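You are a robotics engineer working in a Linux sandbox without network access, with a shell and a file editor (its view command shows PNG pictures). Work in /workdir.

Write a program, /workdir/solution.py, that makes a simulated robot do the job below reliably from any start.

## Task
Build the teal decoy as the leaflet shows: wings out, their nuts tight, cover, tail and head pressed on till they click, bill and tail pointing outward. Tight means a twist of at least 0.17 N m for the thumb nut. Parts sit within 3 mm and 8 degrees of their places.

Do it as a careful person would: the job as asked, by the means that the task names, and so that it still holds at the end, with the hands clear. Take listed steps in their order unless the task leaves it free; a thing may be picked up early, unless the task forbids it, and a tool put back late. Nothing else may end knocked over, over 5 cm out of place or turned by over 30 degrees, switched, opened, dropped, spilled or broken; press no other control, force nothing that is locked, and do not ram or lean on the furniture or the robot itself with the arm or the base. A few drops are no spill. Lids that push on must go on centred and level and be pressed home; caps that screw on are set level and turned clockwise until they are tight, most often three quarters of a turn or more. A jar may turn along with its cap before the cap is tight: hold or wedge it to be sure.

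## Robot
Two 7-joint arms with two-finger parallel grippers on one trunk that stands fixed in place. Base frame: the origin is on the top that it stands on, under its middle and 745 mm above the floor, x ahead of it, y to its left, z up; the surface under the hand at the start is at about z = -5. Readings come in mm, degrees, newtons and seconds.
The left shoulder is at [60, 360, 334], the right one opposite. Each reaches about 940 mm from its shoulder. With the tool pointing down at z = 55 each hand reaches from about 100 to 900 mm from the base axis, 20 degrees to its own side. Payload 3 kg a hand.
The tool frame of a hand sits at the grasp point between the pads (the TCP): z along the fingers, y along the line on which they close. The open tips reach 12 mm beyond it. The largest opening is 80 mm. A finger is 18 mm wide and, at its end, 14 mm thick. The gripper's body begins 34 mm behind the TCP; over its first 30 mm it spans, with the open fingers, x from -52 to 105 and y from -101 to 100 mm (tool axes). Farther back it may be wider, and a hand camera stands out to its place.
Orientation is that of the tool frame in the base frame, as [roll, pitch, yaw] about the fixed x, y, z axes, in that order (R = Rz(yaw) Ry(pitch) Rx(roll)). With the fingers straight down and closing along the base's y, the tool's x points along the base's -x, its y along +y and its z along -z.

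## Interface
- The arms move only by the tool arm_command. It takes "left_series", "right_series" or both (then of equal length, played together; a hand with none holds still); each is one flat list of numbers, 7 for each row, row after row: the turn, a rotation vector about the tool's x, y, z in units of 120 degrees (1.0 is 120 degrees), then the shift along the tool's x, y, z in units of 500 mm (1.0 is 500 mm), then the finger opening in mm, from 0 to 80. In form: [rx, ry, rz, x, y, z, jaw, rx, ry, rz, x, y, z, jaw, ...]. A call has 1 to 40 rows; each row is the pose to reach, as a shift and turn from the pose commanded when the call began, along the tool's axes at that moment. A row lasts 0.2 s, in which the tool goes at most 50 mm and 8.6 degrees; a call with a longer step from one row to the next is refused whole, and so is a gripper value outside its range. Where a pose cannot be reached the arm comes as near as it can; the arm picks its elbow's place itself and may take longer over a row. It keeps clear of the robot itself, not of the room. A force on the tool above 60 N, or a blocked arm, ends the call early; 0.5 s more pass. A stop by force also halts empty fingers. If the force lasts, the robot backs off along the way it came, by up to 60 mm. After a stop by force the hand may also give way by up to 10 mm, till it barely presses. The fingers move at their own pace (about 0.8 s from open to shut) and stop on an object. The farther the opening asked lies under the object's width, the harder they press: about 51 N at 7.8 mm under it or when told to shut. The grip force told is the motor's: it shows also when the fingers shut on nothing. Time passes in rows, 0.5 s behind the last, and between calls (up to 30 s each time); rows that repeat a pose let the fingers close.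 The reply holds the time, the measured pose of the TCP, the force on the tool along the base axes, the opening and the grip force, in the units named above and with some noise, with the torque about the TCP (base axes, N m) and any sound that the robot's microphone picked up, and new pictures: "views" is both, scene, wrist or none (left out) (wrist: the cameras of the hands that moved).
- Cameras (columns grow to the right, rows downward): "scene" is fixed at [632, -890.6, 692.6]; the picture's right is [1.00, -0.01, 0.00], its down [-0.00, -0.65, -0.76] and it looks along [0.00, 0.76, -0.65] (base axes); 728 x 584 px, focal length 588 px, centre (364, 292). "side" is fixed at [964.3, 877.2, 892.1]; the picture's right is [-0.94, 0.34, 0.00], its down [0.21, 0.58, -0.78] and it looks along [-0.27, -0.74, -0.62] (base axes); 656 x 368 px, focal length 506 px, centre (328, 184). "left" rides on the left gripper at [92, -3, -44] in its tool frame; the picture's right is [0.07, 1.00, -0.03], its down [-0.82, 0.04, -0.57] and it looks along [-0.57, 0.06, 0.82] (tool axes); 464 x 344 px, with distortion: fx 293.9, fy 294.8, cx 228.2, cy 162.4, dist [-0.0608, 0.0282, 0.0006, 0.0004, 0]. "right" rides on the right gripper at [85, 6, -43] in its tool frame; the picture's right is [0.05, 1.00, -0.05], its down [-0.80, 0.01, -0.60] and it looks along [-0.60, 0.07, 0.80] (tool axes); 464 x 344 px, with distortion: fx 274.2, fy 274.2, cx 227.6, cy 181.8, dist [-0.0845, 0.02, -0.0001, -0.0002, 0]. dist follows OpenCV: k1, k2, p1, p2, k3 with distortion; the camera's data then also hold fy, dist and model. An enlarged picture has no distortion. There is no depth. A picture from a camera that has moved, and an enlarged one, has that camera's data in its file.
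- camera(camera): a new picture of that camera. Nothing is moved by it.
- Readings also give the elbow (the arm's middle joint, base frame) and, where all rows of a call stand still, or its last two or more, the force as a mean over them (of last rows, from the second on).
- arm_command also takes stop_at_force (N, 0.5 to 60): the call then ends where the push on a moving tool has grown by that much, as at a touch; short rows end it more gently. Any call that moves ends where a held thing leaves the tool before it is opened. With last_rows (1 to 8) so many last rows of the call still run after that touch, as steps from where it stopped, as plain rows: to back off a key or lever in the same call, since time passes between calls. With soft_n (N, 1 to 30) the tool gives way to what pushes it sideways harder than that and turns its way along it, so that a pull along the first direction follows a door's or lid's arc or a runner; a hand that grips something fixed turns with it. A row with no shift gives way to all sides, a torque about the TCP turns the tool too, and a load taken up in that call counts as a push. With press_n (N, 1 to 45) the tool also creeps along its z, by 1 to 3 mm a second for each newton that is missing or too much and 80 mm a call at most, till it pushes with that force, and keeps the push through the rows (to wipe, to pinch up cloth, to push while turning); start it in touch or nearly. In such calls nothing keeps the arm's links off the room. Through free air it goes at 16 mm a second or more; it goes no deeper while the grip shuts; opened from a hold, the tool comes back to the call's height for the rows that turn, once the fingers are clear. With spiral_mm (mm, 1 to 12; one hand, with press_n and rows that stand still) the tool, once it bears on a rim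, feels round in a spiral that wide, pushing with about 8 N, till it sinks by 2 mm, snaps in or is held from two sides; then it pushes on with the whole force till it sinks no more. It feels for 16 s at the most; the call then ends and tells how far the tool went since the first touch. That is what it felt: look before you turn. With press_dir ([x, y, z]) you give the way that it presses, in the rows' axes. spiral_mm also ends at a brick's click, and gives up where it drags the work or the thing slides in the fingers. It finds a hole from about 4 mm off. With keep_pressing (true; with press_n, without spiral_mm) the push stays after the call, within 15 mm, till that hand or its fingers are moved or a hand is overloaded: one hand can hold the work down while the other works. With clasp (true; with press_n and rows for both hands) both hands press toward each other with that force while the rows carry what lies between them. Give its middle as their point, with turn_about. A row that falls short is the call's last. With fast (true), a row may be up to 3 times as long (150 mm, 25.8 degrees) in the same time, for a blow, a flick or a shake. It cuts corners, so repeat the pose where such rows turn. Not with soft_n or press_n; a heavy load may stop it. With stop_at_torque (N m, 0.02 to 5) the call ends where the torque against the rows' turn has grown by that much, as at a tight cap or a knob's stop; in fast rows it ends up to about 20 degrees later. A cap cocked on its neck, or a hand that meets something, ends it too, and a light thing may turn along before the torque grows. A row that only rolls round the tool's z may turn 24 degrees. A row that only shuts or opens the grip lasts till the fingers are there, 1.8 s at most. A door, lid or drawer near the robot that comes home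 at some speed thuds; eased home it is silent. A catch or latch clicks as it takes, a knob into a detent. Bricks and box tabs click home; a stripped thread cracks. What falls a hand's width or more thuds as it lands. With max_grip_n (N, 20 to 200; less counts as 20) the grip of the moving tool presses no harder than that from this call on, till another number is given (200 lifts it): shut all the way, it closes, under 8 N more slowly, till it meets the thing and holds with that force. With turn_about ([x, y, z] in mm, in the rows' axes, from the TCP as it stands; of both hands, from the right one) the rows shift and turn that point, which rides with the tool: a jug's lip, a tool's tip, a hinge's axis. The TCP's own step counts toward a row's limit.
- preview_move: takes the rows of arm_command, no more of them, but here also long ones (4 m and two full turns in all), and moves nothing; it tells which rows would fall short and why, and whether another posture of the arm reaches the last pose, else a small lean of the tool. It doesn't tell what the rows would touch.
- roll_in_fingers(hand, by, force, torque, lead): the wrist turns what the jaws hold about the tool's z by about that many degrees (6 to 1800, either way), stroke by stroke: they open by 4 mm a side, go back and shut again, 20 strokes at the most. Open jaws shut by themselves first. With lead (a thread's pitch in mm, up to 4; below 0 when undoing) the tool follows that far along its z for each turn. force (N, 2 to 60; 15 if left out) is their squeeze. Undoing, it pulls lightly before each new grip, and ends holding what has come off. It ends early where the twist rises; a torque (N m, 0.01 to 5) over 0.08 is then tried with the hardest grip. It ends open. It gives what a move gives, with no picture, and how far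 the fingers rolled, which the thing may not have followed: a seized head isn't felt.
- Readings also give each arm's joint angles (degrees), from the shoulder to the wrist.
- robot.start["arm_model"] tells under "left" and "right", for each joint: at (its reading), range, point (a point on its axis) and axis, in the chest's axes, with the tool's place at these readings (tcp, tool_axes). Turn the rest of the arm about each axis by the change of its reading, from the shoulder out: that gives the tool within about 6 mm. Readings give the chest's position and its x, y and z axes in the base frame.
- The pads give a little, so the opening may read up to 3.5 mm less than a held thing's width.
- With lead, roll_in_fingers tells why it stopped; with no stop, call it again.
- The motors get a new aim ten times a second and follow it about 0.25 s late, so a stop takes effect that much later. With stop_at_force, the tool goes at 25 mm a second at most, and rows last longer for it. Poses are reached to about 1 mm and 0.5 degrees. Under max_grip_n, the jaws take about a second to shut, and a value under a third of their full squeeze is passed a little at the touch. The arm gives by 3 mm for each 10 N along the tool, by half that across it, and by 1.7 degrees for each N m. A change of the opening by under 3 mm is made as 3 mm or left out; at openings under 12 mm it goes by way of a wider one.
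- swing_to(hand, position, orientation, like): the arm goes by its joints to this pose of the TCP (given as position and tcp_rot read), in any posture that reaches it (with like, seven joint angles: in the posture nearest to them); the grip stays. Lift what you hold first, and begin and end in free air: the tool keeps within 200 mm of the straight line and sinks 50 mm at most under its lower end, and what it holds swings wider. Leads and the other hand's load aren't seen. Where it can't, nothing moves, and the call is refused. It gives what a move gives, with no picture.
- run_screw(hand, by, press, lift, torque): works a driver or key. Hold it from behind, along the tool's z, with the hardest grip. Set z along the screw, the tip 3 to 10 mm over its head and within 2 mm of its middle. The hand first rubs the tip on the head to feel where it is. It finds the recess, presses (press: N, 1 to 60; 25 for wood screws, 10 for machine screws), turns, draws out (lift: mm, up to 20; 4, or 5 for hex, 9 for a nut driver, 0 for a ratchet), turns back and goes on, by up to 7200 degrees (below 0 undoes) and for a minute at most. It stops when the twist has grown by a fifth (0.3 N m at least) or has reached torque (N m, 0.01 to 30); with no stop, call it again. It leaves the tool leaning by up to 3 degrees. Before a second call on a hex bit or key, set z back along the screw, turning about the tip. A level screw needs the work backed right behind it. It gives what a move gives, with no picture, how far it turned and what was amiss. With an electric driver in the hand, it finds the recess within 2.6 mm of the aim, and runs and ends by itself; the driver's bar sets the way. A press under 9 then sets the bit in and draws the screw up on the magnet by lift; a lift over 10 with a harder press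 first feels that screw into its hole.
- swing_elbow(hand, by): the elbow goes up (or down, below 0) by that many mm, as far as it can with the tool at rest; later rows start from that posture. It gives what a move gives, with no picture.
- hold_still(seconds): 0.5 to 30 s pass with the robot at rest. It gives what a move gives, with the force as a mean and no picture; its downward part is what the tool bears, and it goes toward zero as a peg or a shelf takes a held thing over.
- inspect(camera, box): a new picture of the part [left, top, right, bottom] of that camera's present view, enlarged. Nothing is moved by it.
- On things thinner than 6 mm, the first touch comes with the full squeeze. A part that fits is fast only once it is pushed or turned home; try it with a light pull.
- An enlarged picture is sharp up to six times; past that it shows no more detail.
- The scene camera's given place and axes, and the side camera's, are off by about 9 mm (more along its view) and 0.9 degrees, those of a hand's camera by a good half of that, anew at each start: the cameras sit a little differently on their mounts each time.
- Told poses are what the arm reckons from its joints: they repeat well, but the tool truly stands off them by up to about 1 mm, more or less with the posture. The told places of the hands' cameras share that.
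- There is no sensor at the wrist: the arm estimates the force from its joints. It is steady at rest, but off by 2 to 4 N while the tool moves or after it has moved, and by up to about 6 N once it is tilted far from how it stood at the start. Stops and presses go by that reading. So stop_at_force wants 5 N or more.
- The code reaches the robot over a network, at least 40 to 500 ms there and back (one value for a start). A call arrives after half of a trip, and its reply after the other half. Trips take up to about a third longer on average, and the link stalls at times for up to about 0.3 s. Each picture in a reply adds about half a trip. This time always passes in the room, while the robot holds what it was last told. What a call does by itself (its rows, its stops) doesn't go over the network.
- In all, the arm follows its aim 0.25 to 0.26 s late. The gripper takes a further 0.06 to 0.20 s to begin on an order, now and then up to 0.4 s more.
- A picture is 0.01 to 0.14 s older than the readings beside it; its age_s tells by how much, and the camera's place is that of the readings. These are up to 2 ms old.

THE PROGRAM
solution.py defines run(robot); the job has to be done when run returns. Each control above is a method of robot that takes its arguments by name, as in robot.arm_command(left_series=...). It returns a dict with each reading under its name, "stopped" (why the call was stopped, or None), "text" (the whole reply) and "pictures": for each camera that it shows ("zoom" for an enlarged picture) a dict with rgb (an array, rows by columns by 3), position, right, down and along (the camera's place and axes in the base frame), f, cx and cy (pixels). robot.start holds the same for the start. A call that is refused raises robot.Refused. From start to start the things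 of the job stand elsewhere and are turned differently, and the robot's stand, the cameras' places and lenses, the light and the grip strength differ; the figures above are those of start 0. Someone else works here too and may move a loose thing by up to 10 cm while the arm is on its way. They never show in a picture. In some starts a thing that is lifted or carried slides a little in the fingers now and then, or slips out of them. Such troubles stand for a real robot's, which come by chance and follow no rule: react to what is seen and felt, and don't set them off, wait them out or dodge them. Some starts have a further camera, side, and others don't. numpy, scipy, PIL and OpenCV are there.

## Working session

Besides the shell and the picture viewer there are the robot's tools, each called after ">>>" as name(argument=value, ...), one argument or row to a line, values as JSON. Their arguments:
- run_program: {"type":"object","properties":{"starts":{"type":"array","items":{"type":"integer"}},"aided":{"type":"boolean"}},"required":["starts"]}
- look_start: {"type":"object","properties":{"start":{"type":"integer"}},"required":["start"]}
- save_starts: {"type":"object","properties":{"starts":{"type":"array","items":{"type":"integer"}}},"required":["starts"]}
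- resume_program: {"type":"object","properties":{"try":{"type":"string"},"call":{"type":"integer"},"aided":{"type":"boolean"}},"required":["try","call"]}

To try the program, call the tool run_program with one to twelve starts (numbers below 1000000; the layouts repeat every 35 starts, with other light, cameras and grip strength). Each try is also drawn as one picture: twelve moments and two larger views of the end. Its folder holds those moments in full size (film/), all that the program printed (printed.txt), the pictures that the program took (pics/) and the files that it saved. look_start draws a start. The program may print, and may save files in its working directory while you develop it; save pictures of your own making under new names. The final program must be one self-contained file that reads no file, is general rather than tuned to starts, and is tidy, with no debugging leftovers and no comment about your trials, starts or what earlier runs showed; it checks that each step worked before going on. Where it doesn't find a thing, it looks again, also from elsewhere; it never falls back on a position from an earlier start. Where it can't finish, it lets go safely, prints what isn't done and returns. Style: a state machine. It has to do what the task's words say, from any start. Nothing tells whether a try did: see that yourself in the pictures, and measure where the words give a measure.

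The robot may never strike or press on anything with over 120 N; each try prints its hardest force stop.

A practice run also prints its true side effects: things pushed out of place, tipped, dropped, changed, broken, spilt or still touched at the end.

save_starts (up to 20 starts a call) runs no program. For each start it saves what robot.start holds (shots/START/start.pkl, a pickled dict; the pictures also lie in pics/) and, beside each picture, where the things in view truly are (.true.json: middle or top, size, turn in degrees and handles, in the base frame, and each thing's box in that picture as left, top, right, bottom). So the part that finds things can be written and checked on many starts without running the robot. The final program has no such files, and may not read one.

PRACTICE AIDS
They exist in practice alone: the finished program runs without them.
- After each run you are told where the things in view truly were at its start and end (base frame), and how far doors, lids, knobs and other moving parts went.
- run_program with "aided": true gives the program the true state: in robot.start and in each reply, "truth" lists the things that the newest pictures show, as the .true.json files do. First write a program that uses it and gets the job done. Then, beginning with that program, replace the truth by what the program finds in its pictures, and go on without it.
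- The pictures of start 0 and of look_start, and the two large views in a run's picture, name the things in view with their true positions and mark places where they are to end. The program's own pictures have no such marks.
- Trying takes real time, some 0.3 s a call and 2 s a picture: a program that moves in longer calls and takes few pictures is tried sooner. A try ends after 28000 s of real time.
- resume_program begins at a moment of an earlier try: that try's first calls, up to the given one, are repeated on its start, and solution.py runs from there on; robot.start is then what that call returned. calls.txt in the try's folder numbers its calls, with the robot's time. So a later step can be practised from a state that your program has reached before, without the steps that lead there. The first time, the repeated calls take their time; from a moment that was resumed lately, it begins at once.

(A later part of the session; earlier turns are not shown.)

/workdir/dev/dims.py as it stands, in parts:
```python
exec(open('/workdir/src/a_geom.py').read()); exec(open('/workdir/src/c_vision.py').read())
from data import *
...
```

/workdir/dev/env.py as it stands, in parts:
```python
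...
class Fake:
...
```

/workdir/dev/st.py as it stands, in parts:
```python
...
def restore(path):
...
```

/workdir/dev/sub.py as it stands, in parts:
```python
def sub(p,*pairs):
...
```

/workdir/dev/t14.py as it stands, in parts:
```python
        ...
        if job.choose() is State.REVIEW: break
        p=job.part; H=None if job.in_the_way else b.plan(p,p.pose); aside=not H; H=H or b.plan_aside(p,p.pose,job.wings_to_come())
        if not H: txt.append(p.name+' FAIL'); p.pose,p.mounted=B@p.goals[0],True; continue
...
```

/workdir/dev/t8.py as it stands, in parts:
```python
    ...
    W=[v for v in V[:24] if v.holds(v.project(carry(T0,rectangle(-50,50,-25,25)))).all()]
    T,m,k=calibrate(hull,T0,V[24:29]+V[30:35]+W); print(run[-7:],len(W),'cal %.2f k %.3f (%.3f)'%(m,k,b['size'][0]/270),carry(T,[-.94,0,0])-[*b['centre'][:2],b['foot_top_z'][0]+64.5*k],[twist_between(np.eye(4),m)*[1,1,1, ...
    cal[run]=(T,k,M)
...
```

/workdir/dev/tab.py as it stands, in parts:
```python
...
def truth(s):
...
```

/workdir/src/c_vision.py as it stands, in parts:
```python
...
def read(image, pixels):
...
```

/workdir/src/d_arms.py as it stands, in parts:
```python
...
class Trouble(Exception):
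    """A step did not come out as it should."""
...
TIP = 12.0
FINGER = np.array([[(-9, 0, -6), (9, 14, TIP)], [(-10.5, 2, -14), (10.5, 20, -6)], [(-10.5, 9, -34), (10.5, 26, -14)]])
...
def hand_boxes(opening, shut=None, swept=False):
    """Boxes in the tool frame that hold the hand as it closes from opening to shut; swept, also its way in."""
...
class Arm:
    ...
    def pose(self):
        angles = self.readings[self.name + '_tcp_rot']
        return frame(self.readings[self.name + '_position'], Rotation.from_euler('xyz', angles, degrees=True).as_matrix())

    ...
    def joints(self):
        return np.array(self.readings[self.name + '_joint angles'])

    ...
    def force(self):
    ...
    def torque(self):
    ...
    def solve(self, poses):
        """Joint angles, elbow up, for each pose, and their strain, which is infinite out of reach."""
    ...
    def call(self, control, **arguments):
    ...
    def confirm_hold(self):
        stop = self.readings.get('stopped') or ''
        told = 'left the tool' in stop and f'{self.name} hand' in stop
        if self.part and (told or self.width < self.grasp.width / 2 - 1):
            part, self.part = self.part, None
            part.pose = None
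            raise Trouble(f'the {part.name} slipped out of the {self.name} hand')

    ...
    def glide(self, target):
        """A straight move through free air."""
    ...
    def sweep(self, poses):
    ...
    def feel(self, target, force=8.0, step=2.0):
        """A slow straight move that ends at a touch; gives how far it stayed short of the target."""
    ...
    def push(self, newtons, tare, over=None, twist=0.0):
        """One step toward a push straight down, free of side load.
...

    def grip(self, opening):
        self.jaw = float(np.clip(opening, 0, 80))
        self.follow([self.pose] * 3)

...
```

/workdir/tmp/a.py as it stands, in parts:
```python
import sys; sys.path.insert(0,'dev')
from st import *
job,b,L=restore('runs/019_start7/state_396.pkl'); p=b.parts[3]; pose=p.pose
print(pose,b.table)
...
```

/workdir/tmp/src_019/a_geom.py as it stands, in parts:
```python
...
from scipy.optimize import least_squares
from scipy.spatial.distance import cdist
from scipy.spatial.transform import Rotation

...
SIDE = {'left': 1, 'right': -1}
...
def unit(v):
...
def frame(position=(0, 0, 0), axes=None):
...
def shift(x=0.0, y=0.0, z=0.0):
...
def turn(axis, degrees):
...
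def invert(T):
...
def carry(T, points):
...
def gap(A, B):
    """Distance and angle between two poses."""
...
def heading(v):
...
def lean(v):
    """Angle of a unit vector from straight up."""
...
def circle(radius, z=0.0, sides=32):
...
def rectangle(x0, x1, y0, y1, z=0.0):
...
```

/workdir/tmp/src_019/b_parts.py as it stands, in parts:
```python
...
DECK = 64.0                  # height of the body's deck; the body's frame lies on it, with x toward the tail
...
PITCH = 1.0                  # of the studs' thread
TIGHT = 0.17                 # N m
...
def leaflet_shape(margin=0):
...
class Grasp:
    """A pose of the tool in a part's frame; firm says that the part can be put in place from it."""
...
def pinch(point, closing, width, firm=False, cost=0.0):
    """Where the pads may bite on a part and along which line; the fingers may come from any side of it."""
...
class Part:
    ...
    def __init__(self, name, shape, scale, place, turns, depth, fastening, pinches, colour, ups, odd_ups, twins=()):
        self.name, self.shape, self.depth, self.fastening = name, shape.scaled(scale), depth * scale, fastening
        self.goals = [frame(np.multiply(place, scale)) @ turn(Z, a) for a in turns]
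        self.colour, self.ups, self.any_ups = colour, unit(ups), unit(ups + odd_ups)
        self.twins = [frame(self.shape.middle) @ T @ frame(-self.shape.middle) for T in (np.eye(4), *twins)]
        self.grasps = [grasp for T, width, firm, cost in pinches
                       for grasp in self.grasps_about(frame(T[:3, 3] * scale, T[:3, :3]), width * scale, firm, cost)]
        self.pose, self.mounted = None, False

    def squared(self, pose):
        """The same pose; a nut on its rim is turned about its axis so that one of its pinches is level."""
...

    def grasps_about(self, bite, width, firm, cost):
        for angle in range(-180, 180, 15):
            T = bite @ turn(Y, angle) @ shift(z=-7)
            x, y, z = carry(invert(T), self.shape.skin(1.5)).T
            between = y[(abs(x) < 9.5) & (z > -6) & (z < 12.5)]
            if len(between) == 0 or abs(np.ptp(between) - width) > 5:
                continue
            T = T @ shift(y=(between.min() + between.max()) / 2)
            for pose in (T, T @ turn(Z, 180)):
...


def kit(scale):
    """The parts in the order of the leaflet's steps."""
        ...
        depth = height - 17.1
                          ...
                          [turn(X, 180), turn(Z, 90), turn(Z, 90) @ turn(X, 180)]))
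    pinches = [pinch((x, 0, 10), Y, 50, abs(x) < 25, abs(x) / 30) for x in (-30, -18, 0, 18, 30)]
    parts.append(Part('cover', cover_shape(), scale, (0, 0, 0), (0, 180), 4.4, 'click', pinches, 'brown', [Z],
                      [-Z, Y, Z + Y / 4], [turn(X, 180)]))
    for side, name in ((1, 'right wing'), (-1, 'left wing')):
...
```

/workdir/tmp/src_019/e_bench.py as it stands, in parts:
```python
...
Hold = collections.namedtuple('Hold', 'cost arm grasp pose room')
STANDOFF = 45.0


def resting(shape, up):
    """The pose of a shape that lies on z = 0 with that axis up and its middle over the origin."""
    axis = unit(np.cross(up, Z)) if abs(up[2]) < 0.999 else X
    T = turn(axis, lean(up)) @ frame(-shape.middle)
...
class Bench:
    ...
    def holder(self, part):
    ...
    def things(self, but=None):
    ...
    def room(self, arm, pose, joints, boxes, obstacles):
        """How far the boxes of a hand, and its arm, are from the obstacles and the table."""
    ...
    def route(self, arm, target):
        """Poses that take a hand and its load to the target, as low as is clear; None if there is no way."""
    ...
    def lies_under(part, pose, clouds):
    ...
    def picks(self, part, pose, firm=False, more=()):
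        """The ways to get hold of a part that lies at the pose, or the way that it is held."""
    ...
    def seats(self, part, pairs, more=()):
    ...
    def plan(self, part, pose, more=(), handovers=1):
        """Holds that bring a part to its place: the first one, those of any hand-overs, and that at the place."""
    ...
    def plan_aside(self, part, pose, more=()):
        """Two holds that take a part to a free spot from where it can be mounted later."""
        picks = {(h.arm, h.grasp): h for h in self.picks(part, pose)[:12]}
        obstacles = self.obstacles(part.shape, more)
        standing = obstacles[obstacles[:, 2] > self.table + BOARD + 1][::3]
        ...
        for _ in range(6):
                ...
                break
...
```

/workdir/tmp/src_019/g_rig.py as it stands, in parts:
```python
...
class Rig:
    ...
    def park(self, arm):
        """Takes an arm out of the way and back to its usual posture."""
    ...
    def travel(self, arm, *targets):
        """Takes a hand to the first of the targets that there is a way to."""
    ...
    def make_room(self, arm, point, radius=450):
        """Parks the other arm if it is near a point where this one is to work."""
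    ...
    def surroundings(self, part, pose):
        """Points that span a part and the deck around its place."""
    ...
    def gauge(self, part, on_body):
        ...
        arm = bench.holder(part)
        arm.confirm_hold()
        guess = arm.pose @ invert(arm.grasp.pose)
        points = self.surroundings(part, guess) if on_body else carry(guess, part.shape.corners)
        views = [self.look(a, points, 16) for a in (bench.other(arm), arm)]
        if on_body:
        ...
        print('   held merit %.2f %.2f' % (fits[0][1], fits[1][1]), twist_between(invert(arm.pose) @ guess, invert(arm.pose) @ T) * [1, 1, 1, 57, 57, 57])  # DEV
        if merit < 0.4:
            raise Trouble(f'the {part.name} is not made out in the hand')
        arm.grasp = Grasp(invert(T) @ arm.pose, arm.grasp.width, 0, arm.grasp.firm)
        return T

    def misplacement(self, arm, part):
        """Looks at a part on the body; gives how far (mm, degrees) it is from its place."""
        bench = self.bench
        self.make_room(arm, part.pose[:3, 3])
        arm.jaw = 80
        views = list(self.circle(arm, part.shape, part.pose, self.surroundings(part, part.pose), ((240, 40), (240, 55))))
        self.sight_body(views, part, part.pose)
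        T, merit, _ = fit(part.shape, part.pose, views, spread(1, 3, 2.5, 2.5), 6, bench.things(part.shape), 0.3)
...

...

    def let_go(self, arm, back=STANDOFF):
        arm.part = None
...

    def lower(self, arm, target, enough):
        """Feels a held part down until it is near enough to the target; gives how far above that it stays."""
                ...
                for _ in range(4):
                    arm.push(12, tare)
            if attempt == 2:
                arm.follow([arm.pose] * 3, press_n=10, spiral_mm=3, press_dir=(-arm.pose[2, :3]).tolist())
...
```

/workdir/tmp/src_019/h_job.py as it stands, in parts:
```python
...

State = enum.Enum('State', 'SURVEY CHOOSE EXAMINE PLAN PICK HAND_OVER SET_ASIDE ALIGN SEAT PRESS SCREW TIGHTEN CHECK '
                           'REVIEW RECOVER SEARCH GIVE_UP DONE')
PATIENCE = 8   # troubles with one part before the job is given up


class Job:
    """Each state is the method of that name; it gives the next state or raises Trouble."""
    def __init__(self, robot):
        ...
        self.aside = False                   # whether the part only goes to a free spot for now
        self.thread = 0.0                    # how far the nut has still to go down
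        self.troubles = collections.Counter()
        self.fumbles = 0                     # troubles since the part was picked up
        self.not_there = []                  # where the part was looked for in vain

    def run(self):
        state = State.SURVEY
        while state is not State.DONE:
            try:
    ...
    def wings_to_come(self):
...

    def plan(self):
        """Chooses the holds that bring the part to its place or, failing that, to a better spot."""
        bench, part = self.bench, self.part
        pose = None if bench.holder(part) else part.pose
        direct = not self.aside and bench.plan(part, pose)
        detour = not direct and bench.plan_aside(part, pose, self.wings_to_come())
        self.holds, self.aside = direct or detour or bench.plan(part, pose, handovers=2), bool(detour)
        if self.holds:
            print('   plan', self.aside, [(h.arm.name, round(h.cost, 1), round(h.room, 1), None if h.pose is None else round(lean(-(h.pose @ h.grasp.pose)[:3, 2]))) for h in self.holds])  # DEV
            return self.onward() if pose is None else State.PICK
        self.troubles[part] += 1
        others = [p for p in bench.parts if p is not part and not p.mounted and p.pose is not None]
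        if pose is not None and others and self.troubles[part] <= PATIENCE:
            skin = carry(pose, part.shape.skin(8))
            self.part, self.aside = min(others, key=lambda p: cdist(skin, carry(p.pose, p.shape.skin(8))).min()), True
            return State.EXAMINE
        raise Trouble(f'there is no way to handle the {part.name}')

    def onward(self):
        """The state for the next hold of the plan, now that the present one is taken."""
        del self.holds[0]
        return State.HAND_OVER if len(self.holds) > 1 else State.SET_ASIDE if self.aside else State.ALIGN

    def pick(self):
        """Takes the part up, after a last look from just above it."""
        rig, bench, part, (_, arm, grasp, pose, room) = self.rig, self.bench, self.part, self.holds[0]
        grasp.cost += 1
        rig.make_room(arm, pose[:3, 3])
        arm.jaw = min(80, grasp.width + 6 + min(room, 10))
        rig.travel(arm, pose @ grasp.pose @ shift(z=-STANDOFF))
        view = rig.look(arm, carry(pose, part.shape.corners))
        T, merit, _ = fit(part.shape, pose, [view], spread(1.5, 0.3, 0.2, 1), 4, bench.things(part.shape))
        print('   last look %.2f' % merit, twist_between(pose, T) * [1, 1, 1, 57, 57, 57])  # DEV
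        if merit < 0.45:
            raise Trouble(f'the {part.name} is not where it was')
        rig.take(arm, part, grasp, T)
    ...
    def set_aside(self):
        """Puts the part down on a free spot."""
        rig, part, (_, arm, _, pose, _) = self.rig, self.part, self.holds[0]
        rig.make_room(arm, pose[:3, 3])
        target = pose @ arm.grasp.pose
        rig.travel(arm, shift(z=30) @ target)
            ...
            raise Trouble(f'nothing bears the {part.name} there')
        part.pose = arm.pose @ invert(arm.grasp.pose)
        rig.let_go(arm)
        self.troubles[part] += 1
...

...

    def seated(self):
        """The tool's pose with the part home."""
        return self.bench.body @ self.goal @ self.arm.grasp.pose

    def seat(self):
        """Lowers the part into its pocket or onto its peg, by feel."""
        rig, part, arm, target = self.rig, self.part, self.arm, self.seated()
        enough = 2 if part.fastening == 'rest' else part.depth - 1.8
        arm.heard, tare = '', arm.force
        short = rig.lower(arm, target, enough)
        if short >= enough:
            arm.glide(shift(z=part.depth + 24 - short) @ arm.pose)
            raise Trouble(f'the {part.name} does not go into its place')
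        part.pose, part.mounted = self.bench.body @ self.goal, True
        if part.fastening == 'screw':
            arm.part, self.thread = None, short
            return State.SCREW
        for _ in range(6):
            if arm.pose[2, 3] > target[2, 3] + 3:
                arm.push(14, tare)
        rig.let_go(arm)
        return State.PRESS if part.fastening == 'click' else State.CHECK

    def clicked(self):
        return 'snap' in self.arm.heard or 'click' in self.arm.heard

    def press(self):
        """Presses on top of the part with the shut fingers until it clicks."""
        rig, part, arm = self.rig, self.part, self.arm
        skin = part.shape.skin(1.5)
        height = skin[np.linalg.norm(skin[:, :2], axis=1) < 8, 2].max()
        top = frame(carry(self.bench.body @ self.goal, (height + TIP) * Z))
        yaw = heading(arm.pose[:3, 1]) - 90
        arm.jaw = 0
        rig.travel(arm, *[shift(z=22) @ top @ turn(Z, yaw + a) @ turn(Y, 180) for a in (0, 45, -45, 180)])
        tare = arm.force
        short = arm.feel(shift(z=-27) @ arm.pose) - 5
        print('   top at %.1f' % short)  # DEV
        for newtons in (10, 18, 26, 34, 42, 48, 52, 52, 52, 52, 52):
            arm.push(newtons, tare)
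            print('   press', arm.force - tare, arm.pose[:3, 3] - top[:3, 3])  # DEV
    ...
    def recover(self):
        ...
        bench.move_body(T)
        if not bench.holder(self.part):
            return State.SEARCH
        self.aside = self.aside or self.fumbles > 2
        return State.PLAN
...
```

```bash
cd /workdir && python3 - <<'EOF'
import sys,re; sys.path.insert(0,'dev')
from sub import sub
sub('src/a_geom.py',"from scipy.spatial.distance import cdist\n","from scipy.spatial import cKDTree\nfrom scipy.spatial.distance import cdist\n")
sub('src/b_parts.py',"        self.pose, self.mounted = None, False\n",
"        self.pose, self.mounted = None, False\n        self.fast = fastening == 'rest'   # whether it needs no more pressing or turning\n",
"""for x in (-30, -18, 0, 18, 30)]
""","""for x in (-30, -18, 0, 18, 30)]
    pinches += [pinch((x, y, 11.6), Z, 23.2, cost=2) for x in (-30, 30) for y in (-12, 12)]
""")
sub('src/e_bench.py',
"""STANDOFF = 45.0
""","""STANDOFF = 45.0
# The ways to hold the shut fingers for a touch, with their lowest edge on z = 0.
POINTERS = np.array([shift(z=abs(T[2, :2]) @ FINGER[0, 1, :2]) @ T @ shift(z=-TIP) for T in (
    turn(Z, bearing) @ turn(Y, 180 - slant) @ turn(Z, roll) for bearing in range(0, 360, 30)
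    for slant, roll in [(0, 0), *itertools.product((25, 45), range(0, 360, 90))])])
""",
"""        picks = {(h.arm, h.grasp): h for h in self.picks(part, pose)[:12]}
        obstacles""","""        picks = {(h.arm, grasp): h for h in self.picks(part, pose)[:12] for grasp in part.releases(h.grasp)}
        obstacles""")
open('src/e_bench.py','a').write('''
    def in_the_way(self, part):
        """A loose neighbour that keeps the hands from the part, if there is one."""
        skin = carry(part.pose, part.shape.skin(8))
        for other in self.parts:
            pose = other.pose
            if other is part or other.mounted or pose is None or cdist(skin, carry(pose, other.shape.skin(8))).min() > 110:
                continue
            other.pose = None
            freed = self.picks(part, part.pose)
            other.pose = pose
            if freed and self.plan_aside(other, pose):
                return other
        return None

    def touch(self, arm, stations):
        """Poses of a shut hand, turned alike, for stations of a point, obstacles and the room needed there."""
        poses = [frame(point) @ POINTERS for point, _, _ in stations]
        joints, strains = zip(*map(arm.solve, poses))
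        costs = np.max(strains, 0) + 2 * POINTERS[:, 2, 2]
        for k in np.argsort(costs):
            if costs[k] < np.inf and all(self.room(arm, T[k], q[k], hand_boxes(0), obstacles) > needed
                                         for T, q, (_, obstacles, needed) in zip(poses, joints, stations)):
                yield [T[k] for T in poses]

    def plan_shove(self, part):
        """An arm and the poses with which its shut fingers shove a part out to where it can be taken."""
        skin, obstacles = carry(part.pose, part.shape.skin()), self.obstacles(part.shape)
        middle, tree = carry(part.pose, part.shape.middle), cKDTree(obstacles)
        flanks, ways = skin[skin[:, 2] > skin[:, 2].min() + 5], []
        for way, distance in itertools.product(circle(1, sides=24), (30, 60, 90, 120)):
            track = flanks[:, None] + np.outer(np.arange(10, distance + 1, 10), way)
            rubbing = (tree.query(track, distance_upper_bound=3)[0] < 3).sum() / len(flanks)
            if rubbing < 0.3 and cdist(self.spots[self.spots[:, 3] > 0, :2], [(middle + distance * way)[:2]]).min() < 30:
                ways.append((distance + 400 * rubbing, way, distance))
        for _, way, distance in sorted(ways, key=lambda w: w[0]):
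            if not any(hold.room > 3 for hold in self.picks(part, frame((distance - 15) * way) @ part.pose)):
                continue
            lane = skin[abs((skin - middle) @ np.cross(Z, way)) < 16]
            start = middle + (((lane - middle) @ way).min() - 20) * way - 3 * Z
            stations = [(start + z * Z, np.vstack([obstacles, skin]), 2) for z in (50, 25, 0)]
            stations += [(start + s * (distance + 8) * way, obstacles, 2) for s in (0.33, 0.67, 1)]
            for arm in sorted(self.arms, key=lambda a: -SIDE[a.name] * middle[1]):
                for above, _, behind, _, _, end in self.touch(arm, stations):
                    return arm, above, behind, end
        return None

    def plan_brace(self, arm, poses):
        """A way for shut fingers to just over the deck, clear of the other hand in all of those poses."""
        other = self.other(arm)
        busy = np.vstack([other.skin(T) for T in (other.pose, *poses)])
        points = carry(self.body, rectangle(-70, 70, -27, 27, 6))
        for point in sorted(points, key=lambda p: -SIDE[arm.name] * p[1] - np.linalg.norm(p - other.pose[:3, 3])):
            stations = (point, self.obstacles(), 3), (point, busy, 20), (point + 15 * Z, busy, 20)
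            for _, _, above in itertools.islice(self.touch(arm, stations), 3):
                path = self.route(arm, above)
                if path:
                    return path
        return None
''')
sub('src/b_parts.py','''    def grasps_about(''','''    def releases(self, grasp):
        """How the hand may stand to the part once it has put it down: a nut that is let go askew falls flat."""
        slips = (-30, 30) if self.fastening == 'screw' else ()
        return [grasp] + [Grasp(grasp.pose @ shift(z=7) @ turn(Y, a) @ shift(z=-7), grasp.width, 3, False) for a in slips]

    def grasps_about(''')
sub('src/g_rig.py',
'''    def misplacement(self, arm, part):
        """Looks at a part on the body; gives how far (mm, degrees) it is from its place."""
        bench = self.bench
        self.make_room(arm, part.pose[:3, 3])
        arm.jaw = 80
        views = list(self.circle(arm, part.shape, part.pose, self.surroundings(part, part.pose), ((240, 40), (240, 55))))
''','''    def sight_mounted(self, arm, part, slant):
        """Brings the poses of the body and of a part on it up to date; tells whether the part is made out."""
        bench, stations = self.bench, ((240, slant), (240, slant + 15))
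        self.make_room(arm, part.pose[:3, 3])
        arm.jaw = 80
        views = list(self.circle(arm, part.shape, part.pose, self.surroundings(part, part.pose), stations))
''',
'''        if merit < 0.4:
            return np.inf, np.inf
        part.pose = T
        return min((gap(bench.body @ goal, T) for goal in part.goals), key=lambda miss: miss[1])
''','''        if merit > 0.4:
            part.pose = T
        return merit > 0.4
''',
'''    def let_go(self''','''    def lift(self, arm, target):
        """Lifts a held part; if the body comes up with it, sets both down again and lets go."""
        part, start, tare = arm.part, arm.pose, arm.force
        arm.glide(target)
        print('   lifted', arm.force - tare)  # DEV
        if arm.force[2] - tare[2] < -6.5:
            arm.feel(start, 15)
            self.let_go(arm)
            part.pose, part.mounted = start @ invert(arm.grasp.pose), True
            raise Trouble(f'the {part.name} is stuck')

    def brace(self, arm, poses):
        """Holds the body down with shut fingers, if there is room beside the other hand at those poses."""
        self.park(arm)
        arm.grip(0)
        path = self.bench.plan_brace(arm, poses)
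        if path:
            arm.sweep(path)
            tare = arm.force
            if abs(arm.feel(shift(z=-28) @ arm.pose) - 7) > 5:
                arm.glide(path[-1])
                raise Trouble('the deck is not felt')
            for _ in range(3):
                arm.push(22, tare, path[-1])
            print('   braced', arm.force - tare, carry(invert(self.bench.body), arm.pose[:3, 3]), '%.0f' % lean(-arm.pose[:3, 2]))  # DEV
        return bool(path)

    def let_go(self''',
"                    arm.push(12, tare)\n","                    arm.push(12, tare)\n")
s=open('src/h_job.py').read()
def swap(s,first,nxt,new):
    a=s.index('    def %s(self'%first); b=s.index('    def %s(self'%nxt); return s[:a]+new+s[b:]
s=swap(s,'plan','onward','''    def plan(self):
        """Chooses the holds that bring the part to its place or, failing that, to a better spot."""
        bench, part = self.bench, self.part
        pose = None if bench.holder(part) else part.pose
        direct = not self.aside and bench.plan(part, pose)
        detour = not direct and bench.plan_aside(part, pose, self.wings_to_come())
        self.holds, self.aside = direct or detour or bench.plan(part, pose, handovers=2), bool(detour)
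        if self.holds:
            print('   plan', self.aside, [(h.arm.name, round(h.cost, 1), round(h.room, 1), None if h.pose is None else round(lean(-(h.pose @ h.grasp.pose)[:3, 2]))) for h in self.holds])  # DEV
            return self.onward() if pose is None else State.PICK
        if pose is None:
            raise Trouble(f'there is no way to go on with the {part.name} in the hand')
        neighbour = not bench.picks(part, pose) and bench.in_the_way(part)
        if not neighbour:
            return State.SHOVE
        self.part, self.aside = neighbour, True
        return State.EXAMINE

    def shove(self):
        """Shoves a part that the hands cannot get round out into the open."""
        rig, part = self.rig, self.part
        shove = self.bench.plan_shove(part)
        self.troubles[part] += 1
        if not shove or self.troubles[part] > PATIENCE:
            raise Trouble(f'there is no way to handle the {part.name}')
        arm, above, behind, end = shove
        rig.make_room(arm, behind[:3, 3])
        arm.grip(0)
        rig.travel(arm, above)
        if arm.feel(behind, 6) < 6:
            arm.feel(shift(z=1) @ end @ invert(behind) @ arm.pose, 6, step=4)
        arm.glide(frame(8 * unit((behind - end)[:3, 3]) + 10 * Z) @ arm.pose)
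        return State.RECOVER

''')
s=swap(s,'seated','recover','''    def seated(self):
        """The tool's pose with the part home."""
        return self.bench.body @ self.goal @ self.arm.grasp.pose

    def seat(self):
        """Lowers the part into its pocket or onto its peg, by feel."""
        rig, part, arm, target = self.rig, self.part, self.arm, self.seated()
        enough = 2 if part.fastening == 'rest' else part.depth - 1.8
        arm.heard, tare = '', arm.force
        self.height = rig.lower(arm, target, enough)
        if self.height >= enough:
            rig.lift(arm, shift(z=part.depth + 24 - self.height) @ arm.pose)
            raise Trouble(f'the {part.name} does not go into its place')
        if part.fastening == 'screw':
            rig.park(self.bench.other(arm))
        part.pose, part.mounted, self.fumbles, self.rounds = self.bench.body @ self.goal, True, 0, 0
        if part.fastening == 'screw':
            return State.SCREW
        for _ in range(6):
            if arm.pose[2, 3] > target[2, 3] + 3:
                arm.push(16, tare, target)
        rig.let_go(arm)
        return State.PRESS if part.fastening == 'click' else State.CHECK

    def press(self):
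        """Presses on top of the part with the shut fingers until it clicks."""
        rig, part, arm = self.rig, self.part, self.arm
        skin = part.shape.skin(1.5)
        crown = (skin[np.linalg.norm(skin[:, :2], axis=1) < 8, 2].max() + TIP) * Z
        home = frame(carry(self.bench.body @ self.goal, crown))
        above = shift(*carry(part.pose, crown)[:2], home[2, 3] + 22) @ turn(Z, heading(arm.pose[:3, 1]) - 90)
        arm.jaw = 0
        rig.travel(arm, *[above @ turn(Z, a) @ turn(Y, 180) for a in (0, 45, -45, 180)])
        tare = arm.force
        short = arm.feel(shift(z=-27) @ frame(above[:3, 3], arm.pose[:3, :3])) - 5
        print('   top at %.1f' % short)  # DEV
        for newtons in (10, 18, 26, 34, 42, 48, 54, 54, 54, 54, 54):
            arm.push(newtons, tare, home)
            print('   press', arm.force - tare, arm.pose[:3, 3] - home[:3, 3])  # DEV
            part.fast = 'snap' in arm.heard or 'click' in arm.heard
            if part.fast or arm.force[2] - tare[2] > 52 or gap(arm.pose, home)[0] > part.depth + 2:
                break
        arm.glide(shift(z=STANDOFF) @ arm.pose)
        return State.CHECK

    def straddle(self):
        """Brings the open hand over the nut on its stud."""
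        arm, part = self.arm, self.part
        holds = self.bench.seats(part, [(arm, grasp) for grasp in part.grasps])
        if not holds:
            raise Trouble(f'the {part.name} is out of reach')
        arm.grasp, self.goal = holds[0].grasp, invert(self.bench.body) @ holds[0].pose
        arm.jaw = arm.grasp.width + 12
        self.rig.travel(arm, shift(z=30) @ self.seated())

    def screw(self):
        """Runs the nut down its stud with a light grip; one turn is added for the thread to catch."""
        arm, turns = self.arm, self.height / PITCH + 1
        if not arm.part:
            self.straddle()
            arm.feel(shift(z=self.height) @ self.seated(), step=4)
        arm.part = None
        for _ in range(8):
            reply = arm.call('roll_in_fingers', hand=arm.name, by=min(360 * turns, 1800), force=18, lead=PITCH)
            turns -= reply['fingers rolled'] / 360
            print('   turns %.1f' % turns, arm.pose[:3, 3] - self.seated()[:3, 3])  # DEV
            arm.jaw = arm.width
            if reply['stopped'] or turns < 0.1:
                break
            arm.glide(frame(self.seated()[:3, 3] + max(turns - 1.5, 0) * PITCH * Z, arm.pose[:3, :3]))
        arm.glide(shift(z=STANDOFF) @ arm.pose)
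        return State.CHECK

    def tighten(self):
        """Twists the nut with the full grip and measures the twist, while the other hand holds the body down."""
        arm, other, part = self.arm, self.bench.other(self.arm), self.part
        self.straddle()
        braced = self.rig.brace(other, [self.seated() @ turn(Z, a) for a in (0, 25, 50)])
        arm.feel(self.seated(), step=4)
        start, tare = arm.pose, arm.force
        arm.grip(0)
        twist = arm.wrench(TIGHT + 0.14, 0 if braced else 6, tare) if abs(arm.width - arm.grasp.width) < 4 else 0
        arm.grip(arm.grasp.width + 12)
        if braced:
            other.glide(shift(z=20) @ other.pose)
            self.rig.park(other)
        arm.glide(shift(z=STANDOFF) @ frame(start[:3, 3], arm.pose[:3, :3]))
        print(f'The {part.name} took a twist of {twist:.2f} N m.')
        part.fast, self.height = twist > TIGHT + 0.04, 0.0
        return State.CHECK if twist > TIGHT / 2 else State.SCREW

    def check(self):
        """Makes sure by eye that the part sits in its place, and has it pressed or turned on until it is fast."""
        part, body = self.part, self.bench.body
        seen = self.rig.sight_mounted(self.arm, part, 40 - 12 * (self.fumbles % 3))
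        self.goal = min(part.goals, key=lambda goal: gap(body @ goal, part.pose)[1])
        self.height, angle = gap(self.bench.body @ self.goal, part.pose)
        if seen and self.height < 2.5 and angle < 7 and (part.fast or self.rounds == ROUNDS):
            return State.CHOOSE
        if not seen or part.fastening == 'rest' or self.height > part.depth + 2 or angle > 20:
            part.mounted = self.fumbles < 2
            raise Trouble(f'the {part.name} is not seen in its place')
        self.rounds += 1
        if self.rounds > ROUNDS:
            return State.GIVE_UP
        return State.PRESS if part.fastening == 'click' else State.SCREW if self.height > 1.5 else State.TIGHTEN

    def review(self):
        """Takes the hands away from the finished decoy."""
        for arm in self.rig.arms:
            self.rig.park(arm)
        doubts = [part.name for part in self.bench.parts if not part.fast]
        print('In place, but not found to be fast: ' + ', '.join(doubts) if doubts else 'The decoy is built.')
        return State.DONE

''')
open('src/h_job.py','w').write(s)
sub('src/h_job.py',
"""'SURVEY CHOOSE EXAMINE PLAN PICK HAND_OVER SET_ASIDE ALIGN SEAT PRESS SCREW TIGHTEN CHECK '
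                           'REVIEW RECOVER""","""'SURVEY CHOOSE EXAMINE PLAN SHOVE PICK HAND_OVER SET_ASIDE ALIGN SEAT PRESS SCREW TIGHTEN '
                           'CHECK REVIEW RECOVER""",
"is given up\n","is given up\nROUNDS = 4     # tries at making a part fast once it is on its peg\n",
"        self.thread = 0.0                    # how far the nut has still to go down\n",
"        self.height, self.rounds = 0.0, 0    # how far the part has still to go down, and the tries at that\n",
"# troubles since the part was picked up","# troubles since the part was picked up or put on",
"""        self.fumbles = 0
        if bench.lies_under(part, T, [carry(B, shape.skin(8)) for shape, B in bench.things(part.shape)]):
            arm.glide(arm.pose @ shift(z=-70))
        else:
            arm.glide(shift(z=30) @ arm.pose @ shift(z=-15))
""","""        self.arm, self.fumbles = arm, 0
        covered = bench.lies_under(part, T, [carry(B, shape.skin(8)) for shape, B in bench.things(part.shape)])
        rig.lift(arm, arm.pose @ shift(z=-70) if covered else shift(z=30) @ arm.pose @ shift(z=-15))
""",
"rig, part, (_, arm, _, pose, _) = self.rig, self.part, self.holds[0]\n        rig.make_room(arm, pose[:3, 3])\n        target = pose @ arm.grasp.pose",
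"rig, part, (_, arm, grasp, pose, _) = self.rig, self.part, self.holds[0]\n        rig.make_room(arm, pose[:3, 3])\n        target = pose @ grasp.pose",
"part.pose = arm.pose @ invert(arm.grasp.pose)\n        rig.let_go","part.pose = arm.pose @ invert(grasp.pose)\n        rig.let_go",
"""            arm.confirm_hold()
        arm = rig""","""            arm.confirm_hold()
            if not arm.part and arm.width > arm.jaw + 3:
                arm.grip(arm.width + 10)
        arm = rig""",
"""        if not bench.holder(self.part):
            return State.SEARCH
""","""        if not bench.holder(self.part):
            return State.CHECK if self.part.mounted else State.SEARCH
""")
sub('src/d_arms.py',
'''    def grip(self''','''    def wrench(self, enough, newtons, tare):
        """Twists clockwise in small steps until the torque is enough or grows no more; gives the torque."""
        start, idle, twists = self.pose, [], []
        for _ in range(4):
            self.push(newtons, tare, start)
            idle.append(self.torque[2])
        for _ in range(12):
            self.push(newtons, tare, start, twist=4)
            twists.append(self.torque[2] - np.mean(idle))
            if len(twists) > 2 and np.mean(twists[-3:]) > enough:
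                break
        print('   twists', np.array(idle), np.array(twists), self.pose[:3, 3] - start[:3, 3])  # DEV
        return np.mean(twists[-3:] if len(twists) < 12 else twists[-6:])

    def grip(self''',
"            part.pose = None\n","            part.pose, part.mounted = None, False\n")
sub('dev/t14.py','job.in_the_way','job.aside')
EOF
cat > dev/t18.py <<'EOF'
from st import *
job,b,L=restore('runs/019_start7/state_396.pkl'); p=b.parts[3]; t=time.time(); print(b.in_the_way(p),time.time()-t); s=b.plan_shove(p); print(time.time()-t,s and (s[0].name,s[2][:3,3],s[3][:3,3],lean(-s[2][:3,2])))
# bracing on all layouts
for st in range(35):
    job=Job(Fake(st)); b=job.bench; tb=[t for t in truth(st) if 'body' in t['name']][0]; b.table=tb['foot_top_z'][0]
    b.body=shift(*tb['centre'][:2],b.table+DECK)@turn(Z,tb['yaw']); b.parts=KIT=globals().get('KIT') or kit(1); b.fixtures=carry(shift(290),leaflet_shape(5).skin(10))
    for p in b.parts[:8]: p.pose,p.mounted=b.body@p.goals[0],True
    out=[]
    def put(a,T,w): R=a.readings; R[a.name+'_position']=T[:3,3]; R[a.name+'_tcp_rot']=Rotation.from_matrix(T[:3,:3]).as_euler('xyz',degrees=True); R[a.name+'_joint angles']=a.solve([T])[0][0]; R[a.name+'_width']=a.jaw=w
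    for p in b.parts[6:8]:
        for a in b.arms:
            o=b.other(a); h=b.seats(p,[(a,g) for g in p.grasps])
            if not h: out.append('none'); continue
            T=h[0].pose@h[0].grasp.pose; put(a,shift(z=30)@T,36); put(o,shift(470,SIDE[o.name]*540,300)@turn(Y,180),0)
            t=time.time(); path=b.plan_brace(o,[T@turn(Z,x) for x in (0,25,50)]); out.append('%s %.1fs'%('FAIL' if not path else '%d/%d'%(lean(-path[-1][:3,2]),len(path)),time.time()-t))
    print(st,tb['centre'][:2],tb['yaw'],out)
EOF
python3 dev/t18.py
```

```text
None 0.03133559226989746
6.360793352127075 ('left', array([600.6 , 107.67,  18.81]), array([563.9 , 117.51,  18.81]), np.float64(25.000000000000004))
0 [534.0, -32.0] -107.0 ['FAIL 2.4s', 'FAIL 2.4s', 'FAIL 2.3s', 'FAIL 2.4s']
1 [598.0, -22.0] 11.0 ['FAIL 2.2s', 'FAIL 2.3s', 'FAIL 2.4s', 'FAIL 2.2s']
2 [547.0, 53.0] 1.0 ['FAIL 2.2s', 'FAIL 2.7s', 'FAIL 2.6s', 'FAIL 2.6s']
3 [552.0, 47.0] -98.0 ['FAIL 2.5s', 'FAIL 2.6s', 'FAIL 2.4s', 'FAIL 2.6s']
4 [501.0, 40.0] -44.0 ['FAIL 2.6s', 'FAIL 2.6s', 'FAIL 2.4s', 'FAIL 2.3s']
5 [467.0, -83.0] -162.0 ['FAIL 2.4s', 'FAIL 2.4s', 'FAIL 2.5s', 'FAIL 2.4s']
6 [588.0, 41.0] 160.0 ['FAIL 2.2s', 'FAIL 2.4s', 'FAIL 2.1s', 'FAIL 2.4s']
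7 [602.0, -20.0] 19.0 ['FAIL 2.2s', 'FAIL 2.2s', 'FAIL 2.4s', 'FAIL 2.2s']
8 [668.0, 52.0] -94.0 ['FAIL 2.0s', 'FAIL 2.4s', 'FAIL 1.9s', 'FAIL 2.4s']
9 [446.0, 45.0] -179.0 ['FAIL 2.6s', 'FAIL 2.5s', 'FAIL 2.5s', 'FAIL 2.6s']
10 [634.0, 115.0] -125.0 ['FAIL 1.7s', 'FAIL 2.7s', 'FAIL 1.7s', 'FAIL 2.6s']
11 [570.0, -62.0] 177.0 ['FAIL 2.7s', 'FAIL 2.3s', 'FAIL 2.3s', 'FAIL 2.4s']
12 [590.0, 81.0] 96.0 ['FAIL 2.1s', 'FAIL 2.5s', 'FAIL 2.1s', 'FAIL 2.4s']
13 [490.0, -19.0] 77.0 ['FAIL 2.4s', 'FAIL 2.4s', 'FAIL 2.3s', 'FAIL 2.4s']
14 [493.0, 81.0] -106.0 ['FAIL 2.3s', 'FAIL 2.5s', 'FAIL 2.3s', 'FAIL 2.6s']
15 [574.0, 42.0] 159.0 ['FAIL 2.7s', 'FAIL 2.6s', 'FAIL 2.7s', 'FAIL 3.0s']
16 [556.0, 59.0] 8.0 ['FAIL 2.4s', 'FAIL 2.6s', 'FAIL 2.4s', 'FAIL 2.6s']
17 [603.0, 7.0] -1.0 ['FAIL 2.4s', 'FAIL 2.4s', 'FAIL 2.3s', 'FAIL 2.3s']
18 [476.0, 86.0] 92.0 ['FAIL 2.5s', 'FAIL 2.5s', 'FAIL 2.5s', 'FAIL 2.6s']
19 [653.0, 22.0] -155.0 ['FAIL 2.1s', 'FAIL 2.2s', 'FAIL 2.1s', 'FAIL 2.3s']
20 [627.0, 53.0] 95.0 ['FAIL 2.1s', 'FAIL 2.2s', 'FAIL 2.0s', 'FAIL 2.3s']
21 [659.0, 60.0] 91.0 ['FAIL 2.0s', 'FAIL 2.3s', 'FAIL 1.9s', 'FAIL 2.3s']
22 [555.0, 21.0] -168.0 ['FAIL 2.3s', 'FAIL 2.4s', 'FAIL 2.2s', 'FAIL 2.5s']
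23 [569.0, 6.0] 168.0 ['FAIL 2.5s', 'FAIL 2.4s', 'FAIL 2.3s', 'FAIL 2.4s']
24 [602.0, -12.0] 172.0 ['FAIL 2.5s', 'FAIL 2.3s', 'FAIL 2.3s', 'FAIL 2.4s']
25 [529.0, 39.0] -172.0 ['FAIL 2.4s', 'FAIL 2.6s', 'FAIL 2.2s', 'FAIL 2.6s']
26 [525.0, 86.0] 98.0 ['FAIL 2.4s', 'FAIL 2.6s', 'FAIL 2.3s', 'FAIL 2.5s']
27 [627.0, -7.0] 13.0 ['FAIL 2.0s', 'FAIL 2.2s', 'FAIL 2.1s', 'FAIL 2.2s']
28 [513.0, -6.0] -19.0 ['FAIL 2.5s', 'FAIL 2.5s', 'FAIL 2.4s', 'FAIL 2.3s']
29 [488.0, -17.0] -173.0 ['FAIL 2.5s', 'FAIL 2.5s', 'FAIL 2.5s', 'FAIL 2.5s']
30 [687.0, -40.0] -87.0 ['FAIL 2.0s', 'FAIL 1.6s', 'FAIL 2.1s', 'FAIL 1.7s']
31 [487.0, -5.0] -63.0 ['FAIL 2.6s', 'FAIL 2.6s', 'FAIL 2.6s', 'FAIL 2.5s']
32 [641.0, 19.0] -32.0 ['FAIL 2.2s', 'FAIL 2.3s', 'FAIL 2.3s', 'FAIL 2.1s']
33 [544.0, 29.0] -158.0 ['FAIL 2.4s', 'FAIL 2.4s', 'FAIL 2.2s', 'FAIL 2.3s']
34 [580.0, 52.0] -161.0 ['FAIL 2.0s', 'FAIL 2.3s', 'FAIL 2.0s', 'FAIL 2.4s']
```

```bash
cd /workdir && python3 dev/t14.py 12 7; sed -n 1,12p dev/t9.py | cut -c1-260
```

```text
start12 7s battery l0/25 l0/3; motor l1/21 l0/3; receiver l0/16 l0/3; cover l14/4 l14/3; wing ASIDE r0/10 r0/9; nut ASIDE r14/5 r45/2; wing r5/4 r0/4; wing r0/2 r0/4; nut r0/6 r0/5; nut l0/7 l0/5; tail l14/1 l14/2; head l0/36 l0/26
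_start7 9s battery l0/40 l0/3; motor l0/37 l0/3; receiver l1/21 r90/3 r0/3; cover r8/5 r0/4; wing ASIDE r2/12 r0/9; wing r1/5 r0/3; wing r0/3 r0/3; nut r2/7 r0/5; nut r1/2 l90/6 l0/6; tail r1/5 r0/4; head l11/13 r58/26 r0/26
from sv import *
cal=pickle.load(open('tmp/cal2.pkl','rb')); OUT={}; FOUND={}
for run in RUNS:
    S,M,V=survey_data(run); B,k,M0=cal[run]
    for h in M: M[h][:]=M0[h]
    V=V[:24]; table=B[2,3]-DECK*k; ch=Chart(V,table); things=[(body_shape().scaled(k),B)]
    t0=time.time(); txt=[]; FOUND[run]={}
    for p in sorted(kit(k),key=lambda p:-p.shape.radius):
        T,m=ch.find(p,p.ups,[table,table+BOARD],things,1-footprint(things)); things.append((p.shape,T)); FOUND[run][p.name]=T
        c=carry(T,p.shape.middle); t=nearest(S,p.name,c); e=np.linalg.norm(c-t['centre']); dt=lean(T[:3,2])-t['tilt']; dy=wrap(heading(T[:3,0])-t['yaw'],180) if t['tilt']<30 and 'nut' not in p.name else 0
        OUT.setdefault(p.name.split()[-1],[]).append(m)
        if e>2.5 or abs(dt)>3 or abs(dy)>3: txt.append('%s m%.2f e%.0f dt%.0f dy%.0f'%(p.name,m,e,dt,dy))
```

```bash
cd /workdir && python3 - <<'EOF'
src=open('dev/t18.py').read().split('# bracing on all layouts\n')[1].replace('range(35)','(0,1)').split("            t=time.time(); path")[0]
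src="import sys; sys.path.insert(0,'dev')\nfrom st import *\n"+src+'''
            busy=np.vstack([a.skin(X_) for X_ in (a.pose,T,T@turn(Z,25),T@turn(Z,50))]); ob=b.obstacles()
            for pt in carry(b.body, rectangle(-70, 70, -27, 27, 6)):
                P=frame(pt)@POINTERS; q,s=o.solve(P); ok=s<np.inf
                r1=np.array([b.room(o,X_,qq,hand_boxes(0),ob) for X_,qq in zip(P[ok],q[ok])]); r2=np.array([b.room(o,X_,qq,hand_boxes(0),busy) for X_,qq in zip(P[ok],q[ok])])
                print(st,p.name,a.name,ok.sum(),(r1>3).sum(),r1.max().round(1),(r2>20).sum(),r2.max().round(1),((r1>3)&(r2>20)).sum())
'''
exec(src)
EOF
```

```text
0 right nut left 85 41 6.0 0 -16.0 0
0 right nut left 84 39 6.1 0 3.1 0
0 right nut left 84 38 6.1 0 11.0 0
0 right nut left 76 37 6.0 0 -49.2 0
0 right nut right 85 37 6.0 0 0.0 0
0 right nut right 85 43 6.1 0 0.0 0
0 right nut right 74 32 6.1 0 -24.1 0
0 right nut right 84 43 6.0 0 0.0 0
0 left nut left 85 41 6.0 0 -44.5 0
0 left nut left 84 39 6.1 0 14.1 0
0 left nut left 84 38 6.1 0 17.0 0
0 left nut left 76 37 6.0 0 -31.8 0
0 left nut right 85 37 6.0 0 0.9 0
0 left nut right 85 43 6.1 0 -48.5 0
0 left nut right 74 32 6.1 0 -64.2 0
0 left nut right 84 43 6.0 0 17.0 0
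1 right nut left 84 39 6.1 0 17.0 0
1 right nut left 74 34 6.1 0 0.0 0
1 right nut left 64 21 6.0 0 -2.8 0
1 right nut left 87 42 6.0 0 0.0 0
1 right nut right 77 37 6.1 0 -26.6 0
1 right nut right 58 22 6.0 0 -38.6 0
1 right nut right 74 36 6.1 0 -0.1 0
1 right nut right 86 41 6.0 0 0.0 0
1 left nut left 84 39 6.1 0 0.0 0
1 left nut left 74 34 6.1 0 -31.0 0
1 left nut left 64 21 6.0 0 -60.7 0
1 left nut left 87 42 6.0 0 0.0 0
1 left nut right 77 37 6.1 0 0.0 0
1 left nut right 58 22 6.0 0 5.6 0
1 left nut right 74 36 6.1 0 17.0 0
1 left nut right 86 41 6.0 0 0.0 0
```

```bash
cd /workdir && python3 - <<'EOF'
src=open('dev/t18.py').read().split('# bracing on all layouts\n')[1].replace('range(35)','(0,1,5,9,10,17,18,30,32)').split("            t=time.time(); path")[0]
src="import sys; sys.path.insert(0,'dev')\nfrom st import *\n"+src+'''
            ob=b.obstacles(); cand=[]
            for pt in carry(b.body, rectangle(-98, 98, -20, 20, 6)):
                P=frame(pt)@POINTERS; q,s=o.solve(P); ok=s<np.inf
                cand+=[(X_,qq) for X_,qq in zip(P[ok],q[ok]) if b.room(o,X_,qq,hand_boxes(0),ob)>3]
            row=[]
            for yaw in range(-150,121,30):
                busy=np.vstack([a.skin(X_) for X_ in (shift(z=30)@T@turn(Z,yaw),T@turn(Z,yaw),T@turn(Z,yaw+25),T@turn(Z,yaw+50))])
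                row.append(max(b.room(o,X_,qq,hand_boxes(0),busy) for X_,qq in cand))
            print(st,p.name,a.name,len(cand),np.round(row))
'''
exec(src)
EOF
```

```text
0 right nut left 137 [ 0.  0.  9.  8.  7. 17. 30. 18.  9.  8.]
0 right nut right 138 [ 0.  0. 17. 17. 17.  7.  0.  0.  0.  0.]
0 left nut left 137 [ 9.  9.  8. 17. 19. 17. 10.  9.  8.  0.]
0 left nut right 138 [ 0.  0.  0.  0. 17. 17. 17.  1.  0.  0.]
1 right nut left 98 [ 0.  8.  8. 17.  5. 17. 17. 14.  0.  0.]
1 right nut right 101 [0. 0. 0. 0. 0. 4. 0. 0. 0. 0.]
1 left nut left 98 [0. 0. 0. 0. 0. 0. 0. 0. 0. 0.]
1 left nut right 101 [ 0. 17. 15.  6. 17. 17. 17.  8.  8.  6.]
5 right nut left 118 [0. 0. 0. 0. 0. 0. 1. 5. 0. 0.]
5 right nut right 105 [ 0.  0.  0.  0. 17. 17. 17.  0.  0.  0.]
5 left nut left 118 [ 0. 16. 17.  1. 17. 24.  8.  3.  2.  0.]
5 left nut right 105 [0. 0. 0. 0. 0. 0. 8. 2. 0. 0.]
9 right nut left 80 [-14. -15. -17. -14. -15. -17. -14. -17. -17. -17.]
9 right nut right 83 [ 0.  0.  0.  0.  0. 17. 17. 16.  0.  0.]
9 left nut left 80 [ 0. 10. 17. 17.  0.  0.  0.  0.  0.  0.]
9 left nut right 83 [-10. -10. -10. -10. -10. -10. -19. -26. -24. -10.]
10 right nut left 84 [ 0.  0.  0.  2.  2.  3. 14. 26. 19.  2.]
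10 right nut right 131 [ 0.  1.  0. 17. 17. 17.  0.  1.  0.  0.]
10 left nut left 84 [ 0.  9. 12. 11. 17. 31. 17. 11. 12. 11.]
10 left nut right 131 [ 0.  0.  0.  0.  0. 17.  9.  1.  0. -4.]
17 right nut left 97 [ 3. 12. 17. 17.  7. 13. 17. 11.  0.  0.]
17 right nut right 96 [0. 0. 0. 0. 0. 0. 0. 0. 0. 0.]
17 left nut left 97 [0. 0. 0. 0. 0. 0. 0. 0. 0. 0.]
17 left nut right 96 [ 0.  0. 17. 17.  3. 17. 17. 17.  6.  5.]
18 right nut left 125 [ 0.  0. 17. 17. 17.  4.  0.  0.  0.  0.]
18 right nut right 137 [ 0.  6. 11. 12. 17. 19. 17. 10. 11. 12.]
18 left nut left 125 [ 0.  0.  0.  0. 17. 17. 17.  0.  0.  0.]
18 left nut right 137 [11. 12. 17. 22. 17. 17. 11. 12.  0.  0.]
30 right nut left 118 [ 0.  6. 11. 12. 17. 19. 21. 10. 11. 12.]
30 right nut right 74 [ 0. 15. 17. 17.  4.  0.  0.  0.  0.  0.]
30 left nut left 118 [10. 11. 16. 19. 17. 17. 10. 11.  0.  0.]
30 left nut right 74 [ 0.  0.  0. 17. 17. 17.  0.  0.  0.  0.]
32 right nut left 103 [ 6. 12. 12. 17. 20. 20. 11. 12. 12.  0.]
32 right nut right 81 [0. 0. 0. 0. 0. 0. 0. 0. 0. 0.]
32 left nut left 103 [ 0.  1.  4. 16.  0.  0.  0.  0.  0.  0.]
32 left nut right 81 [ 0.  0.  3. 17. 17.  1.  0.  0.  0.  0.]
```

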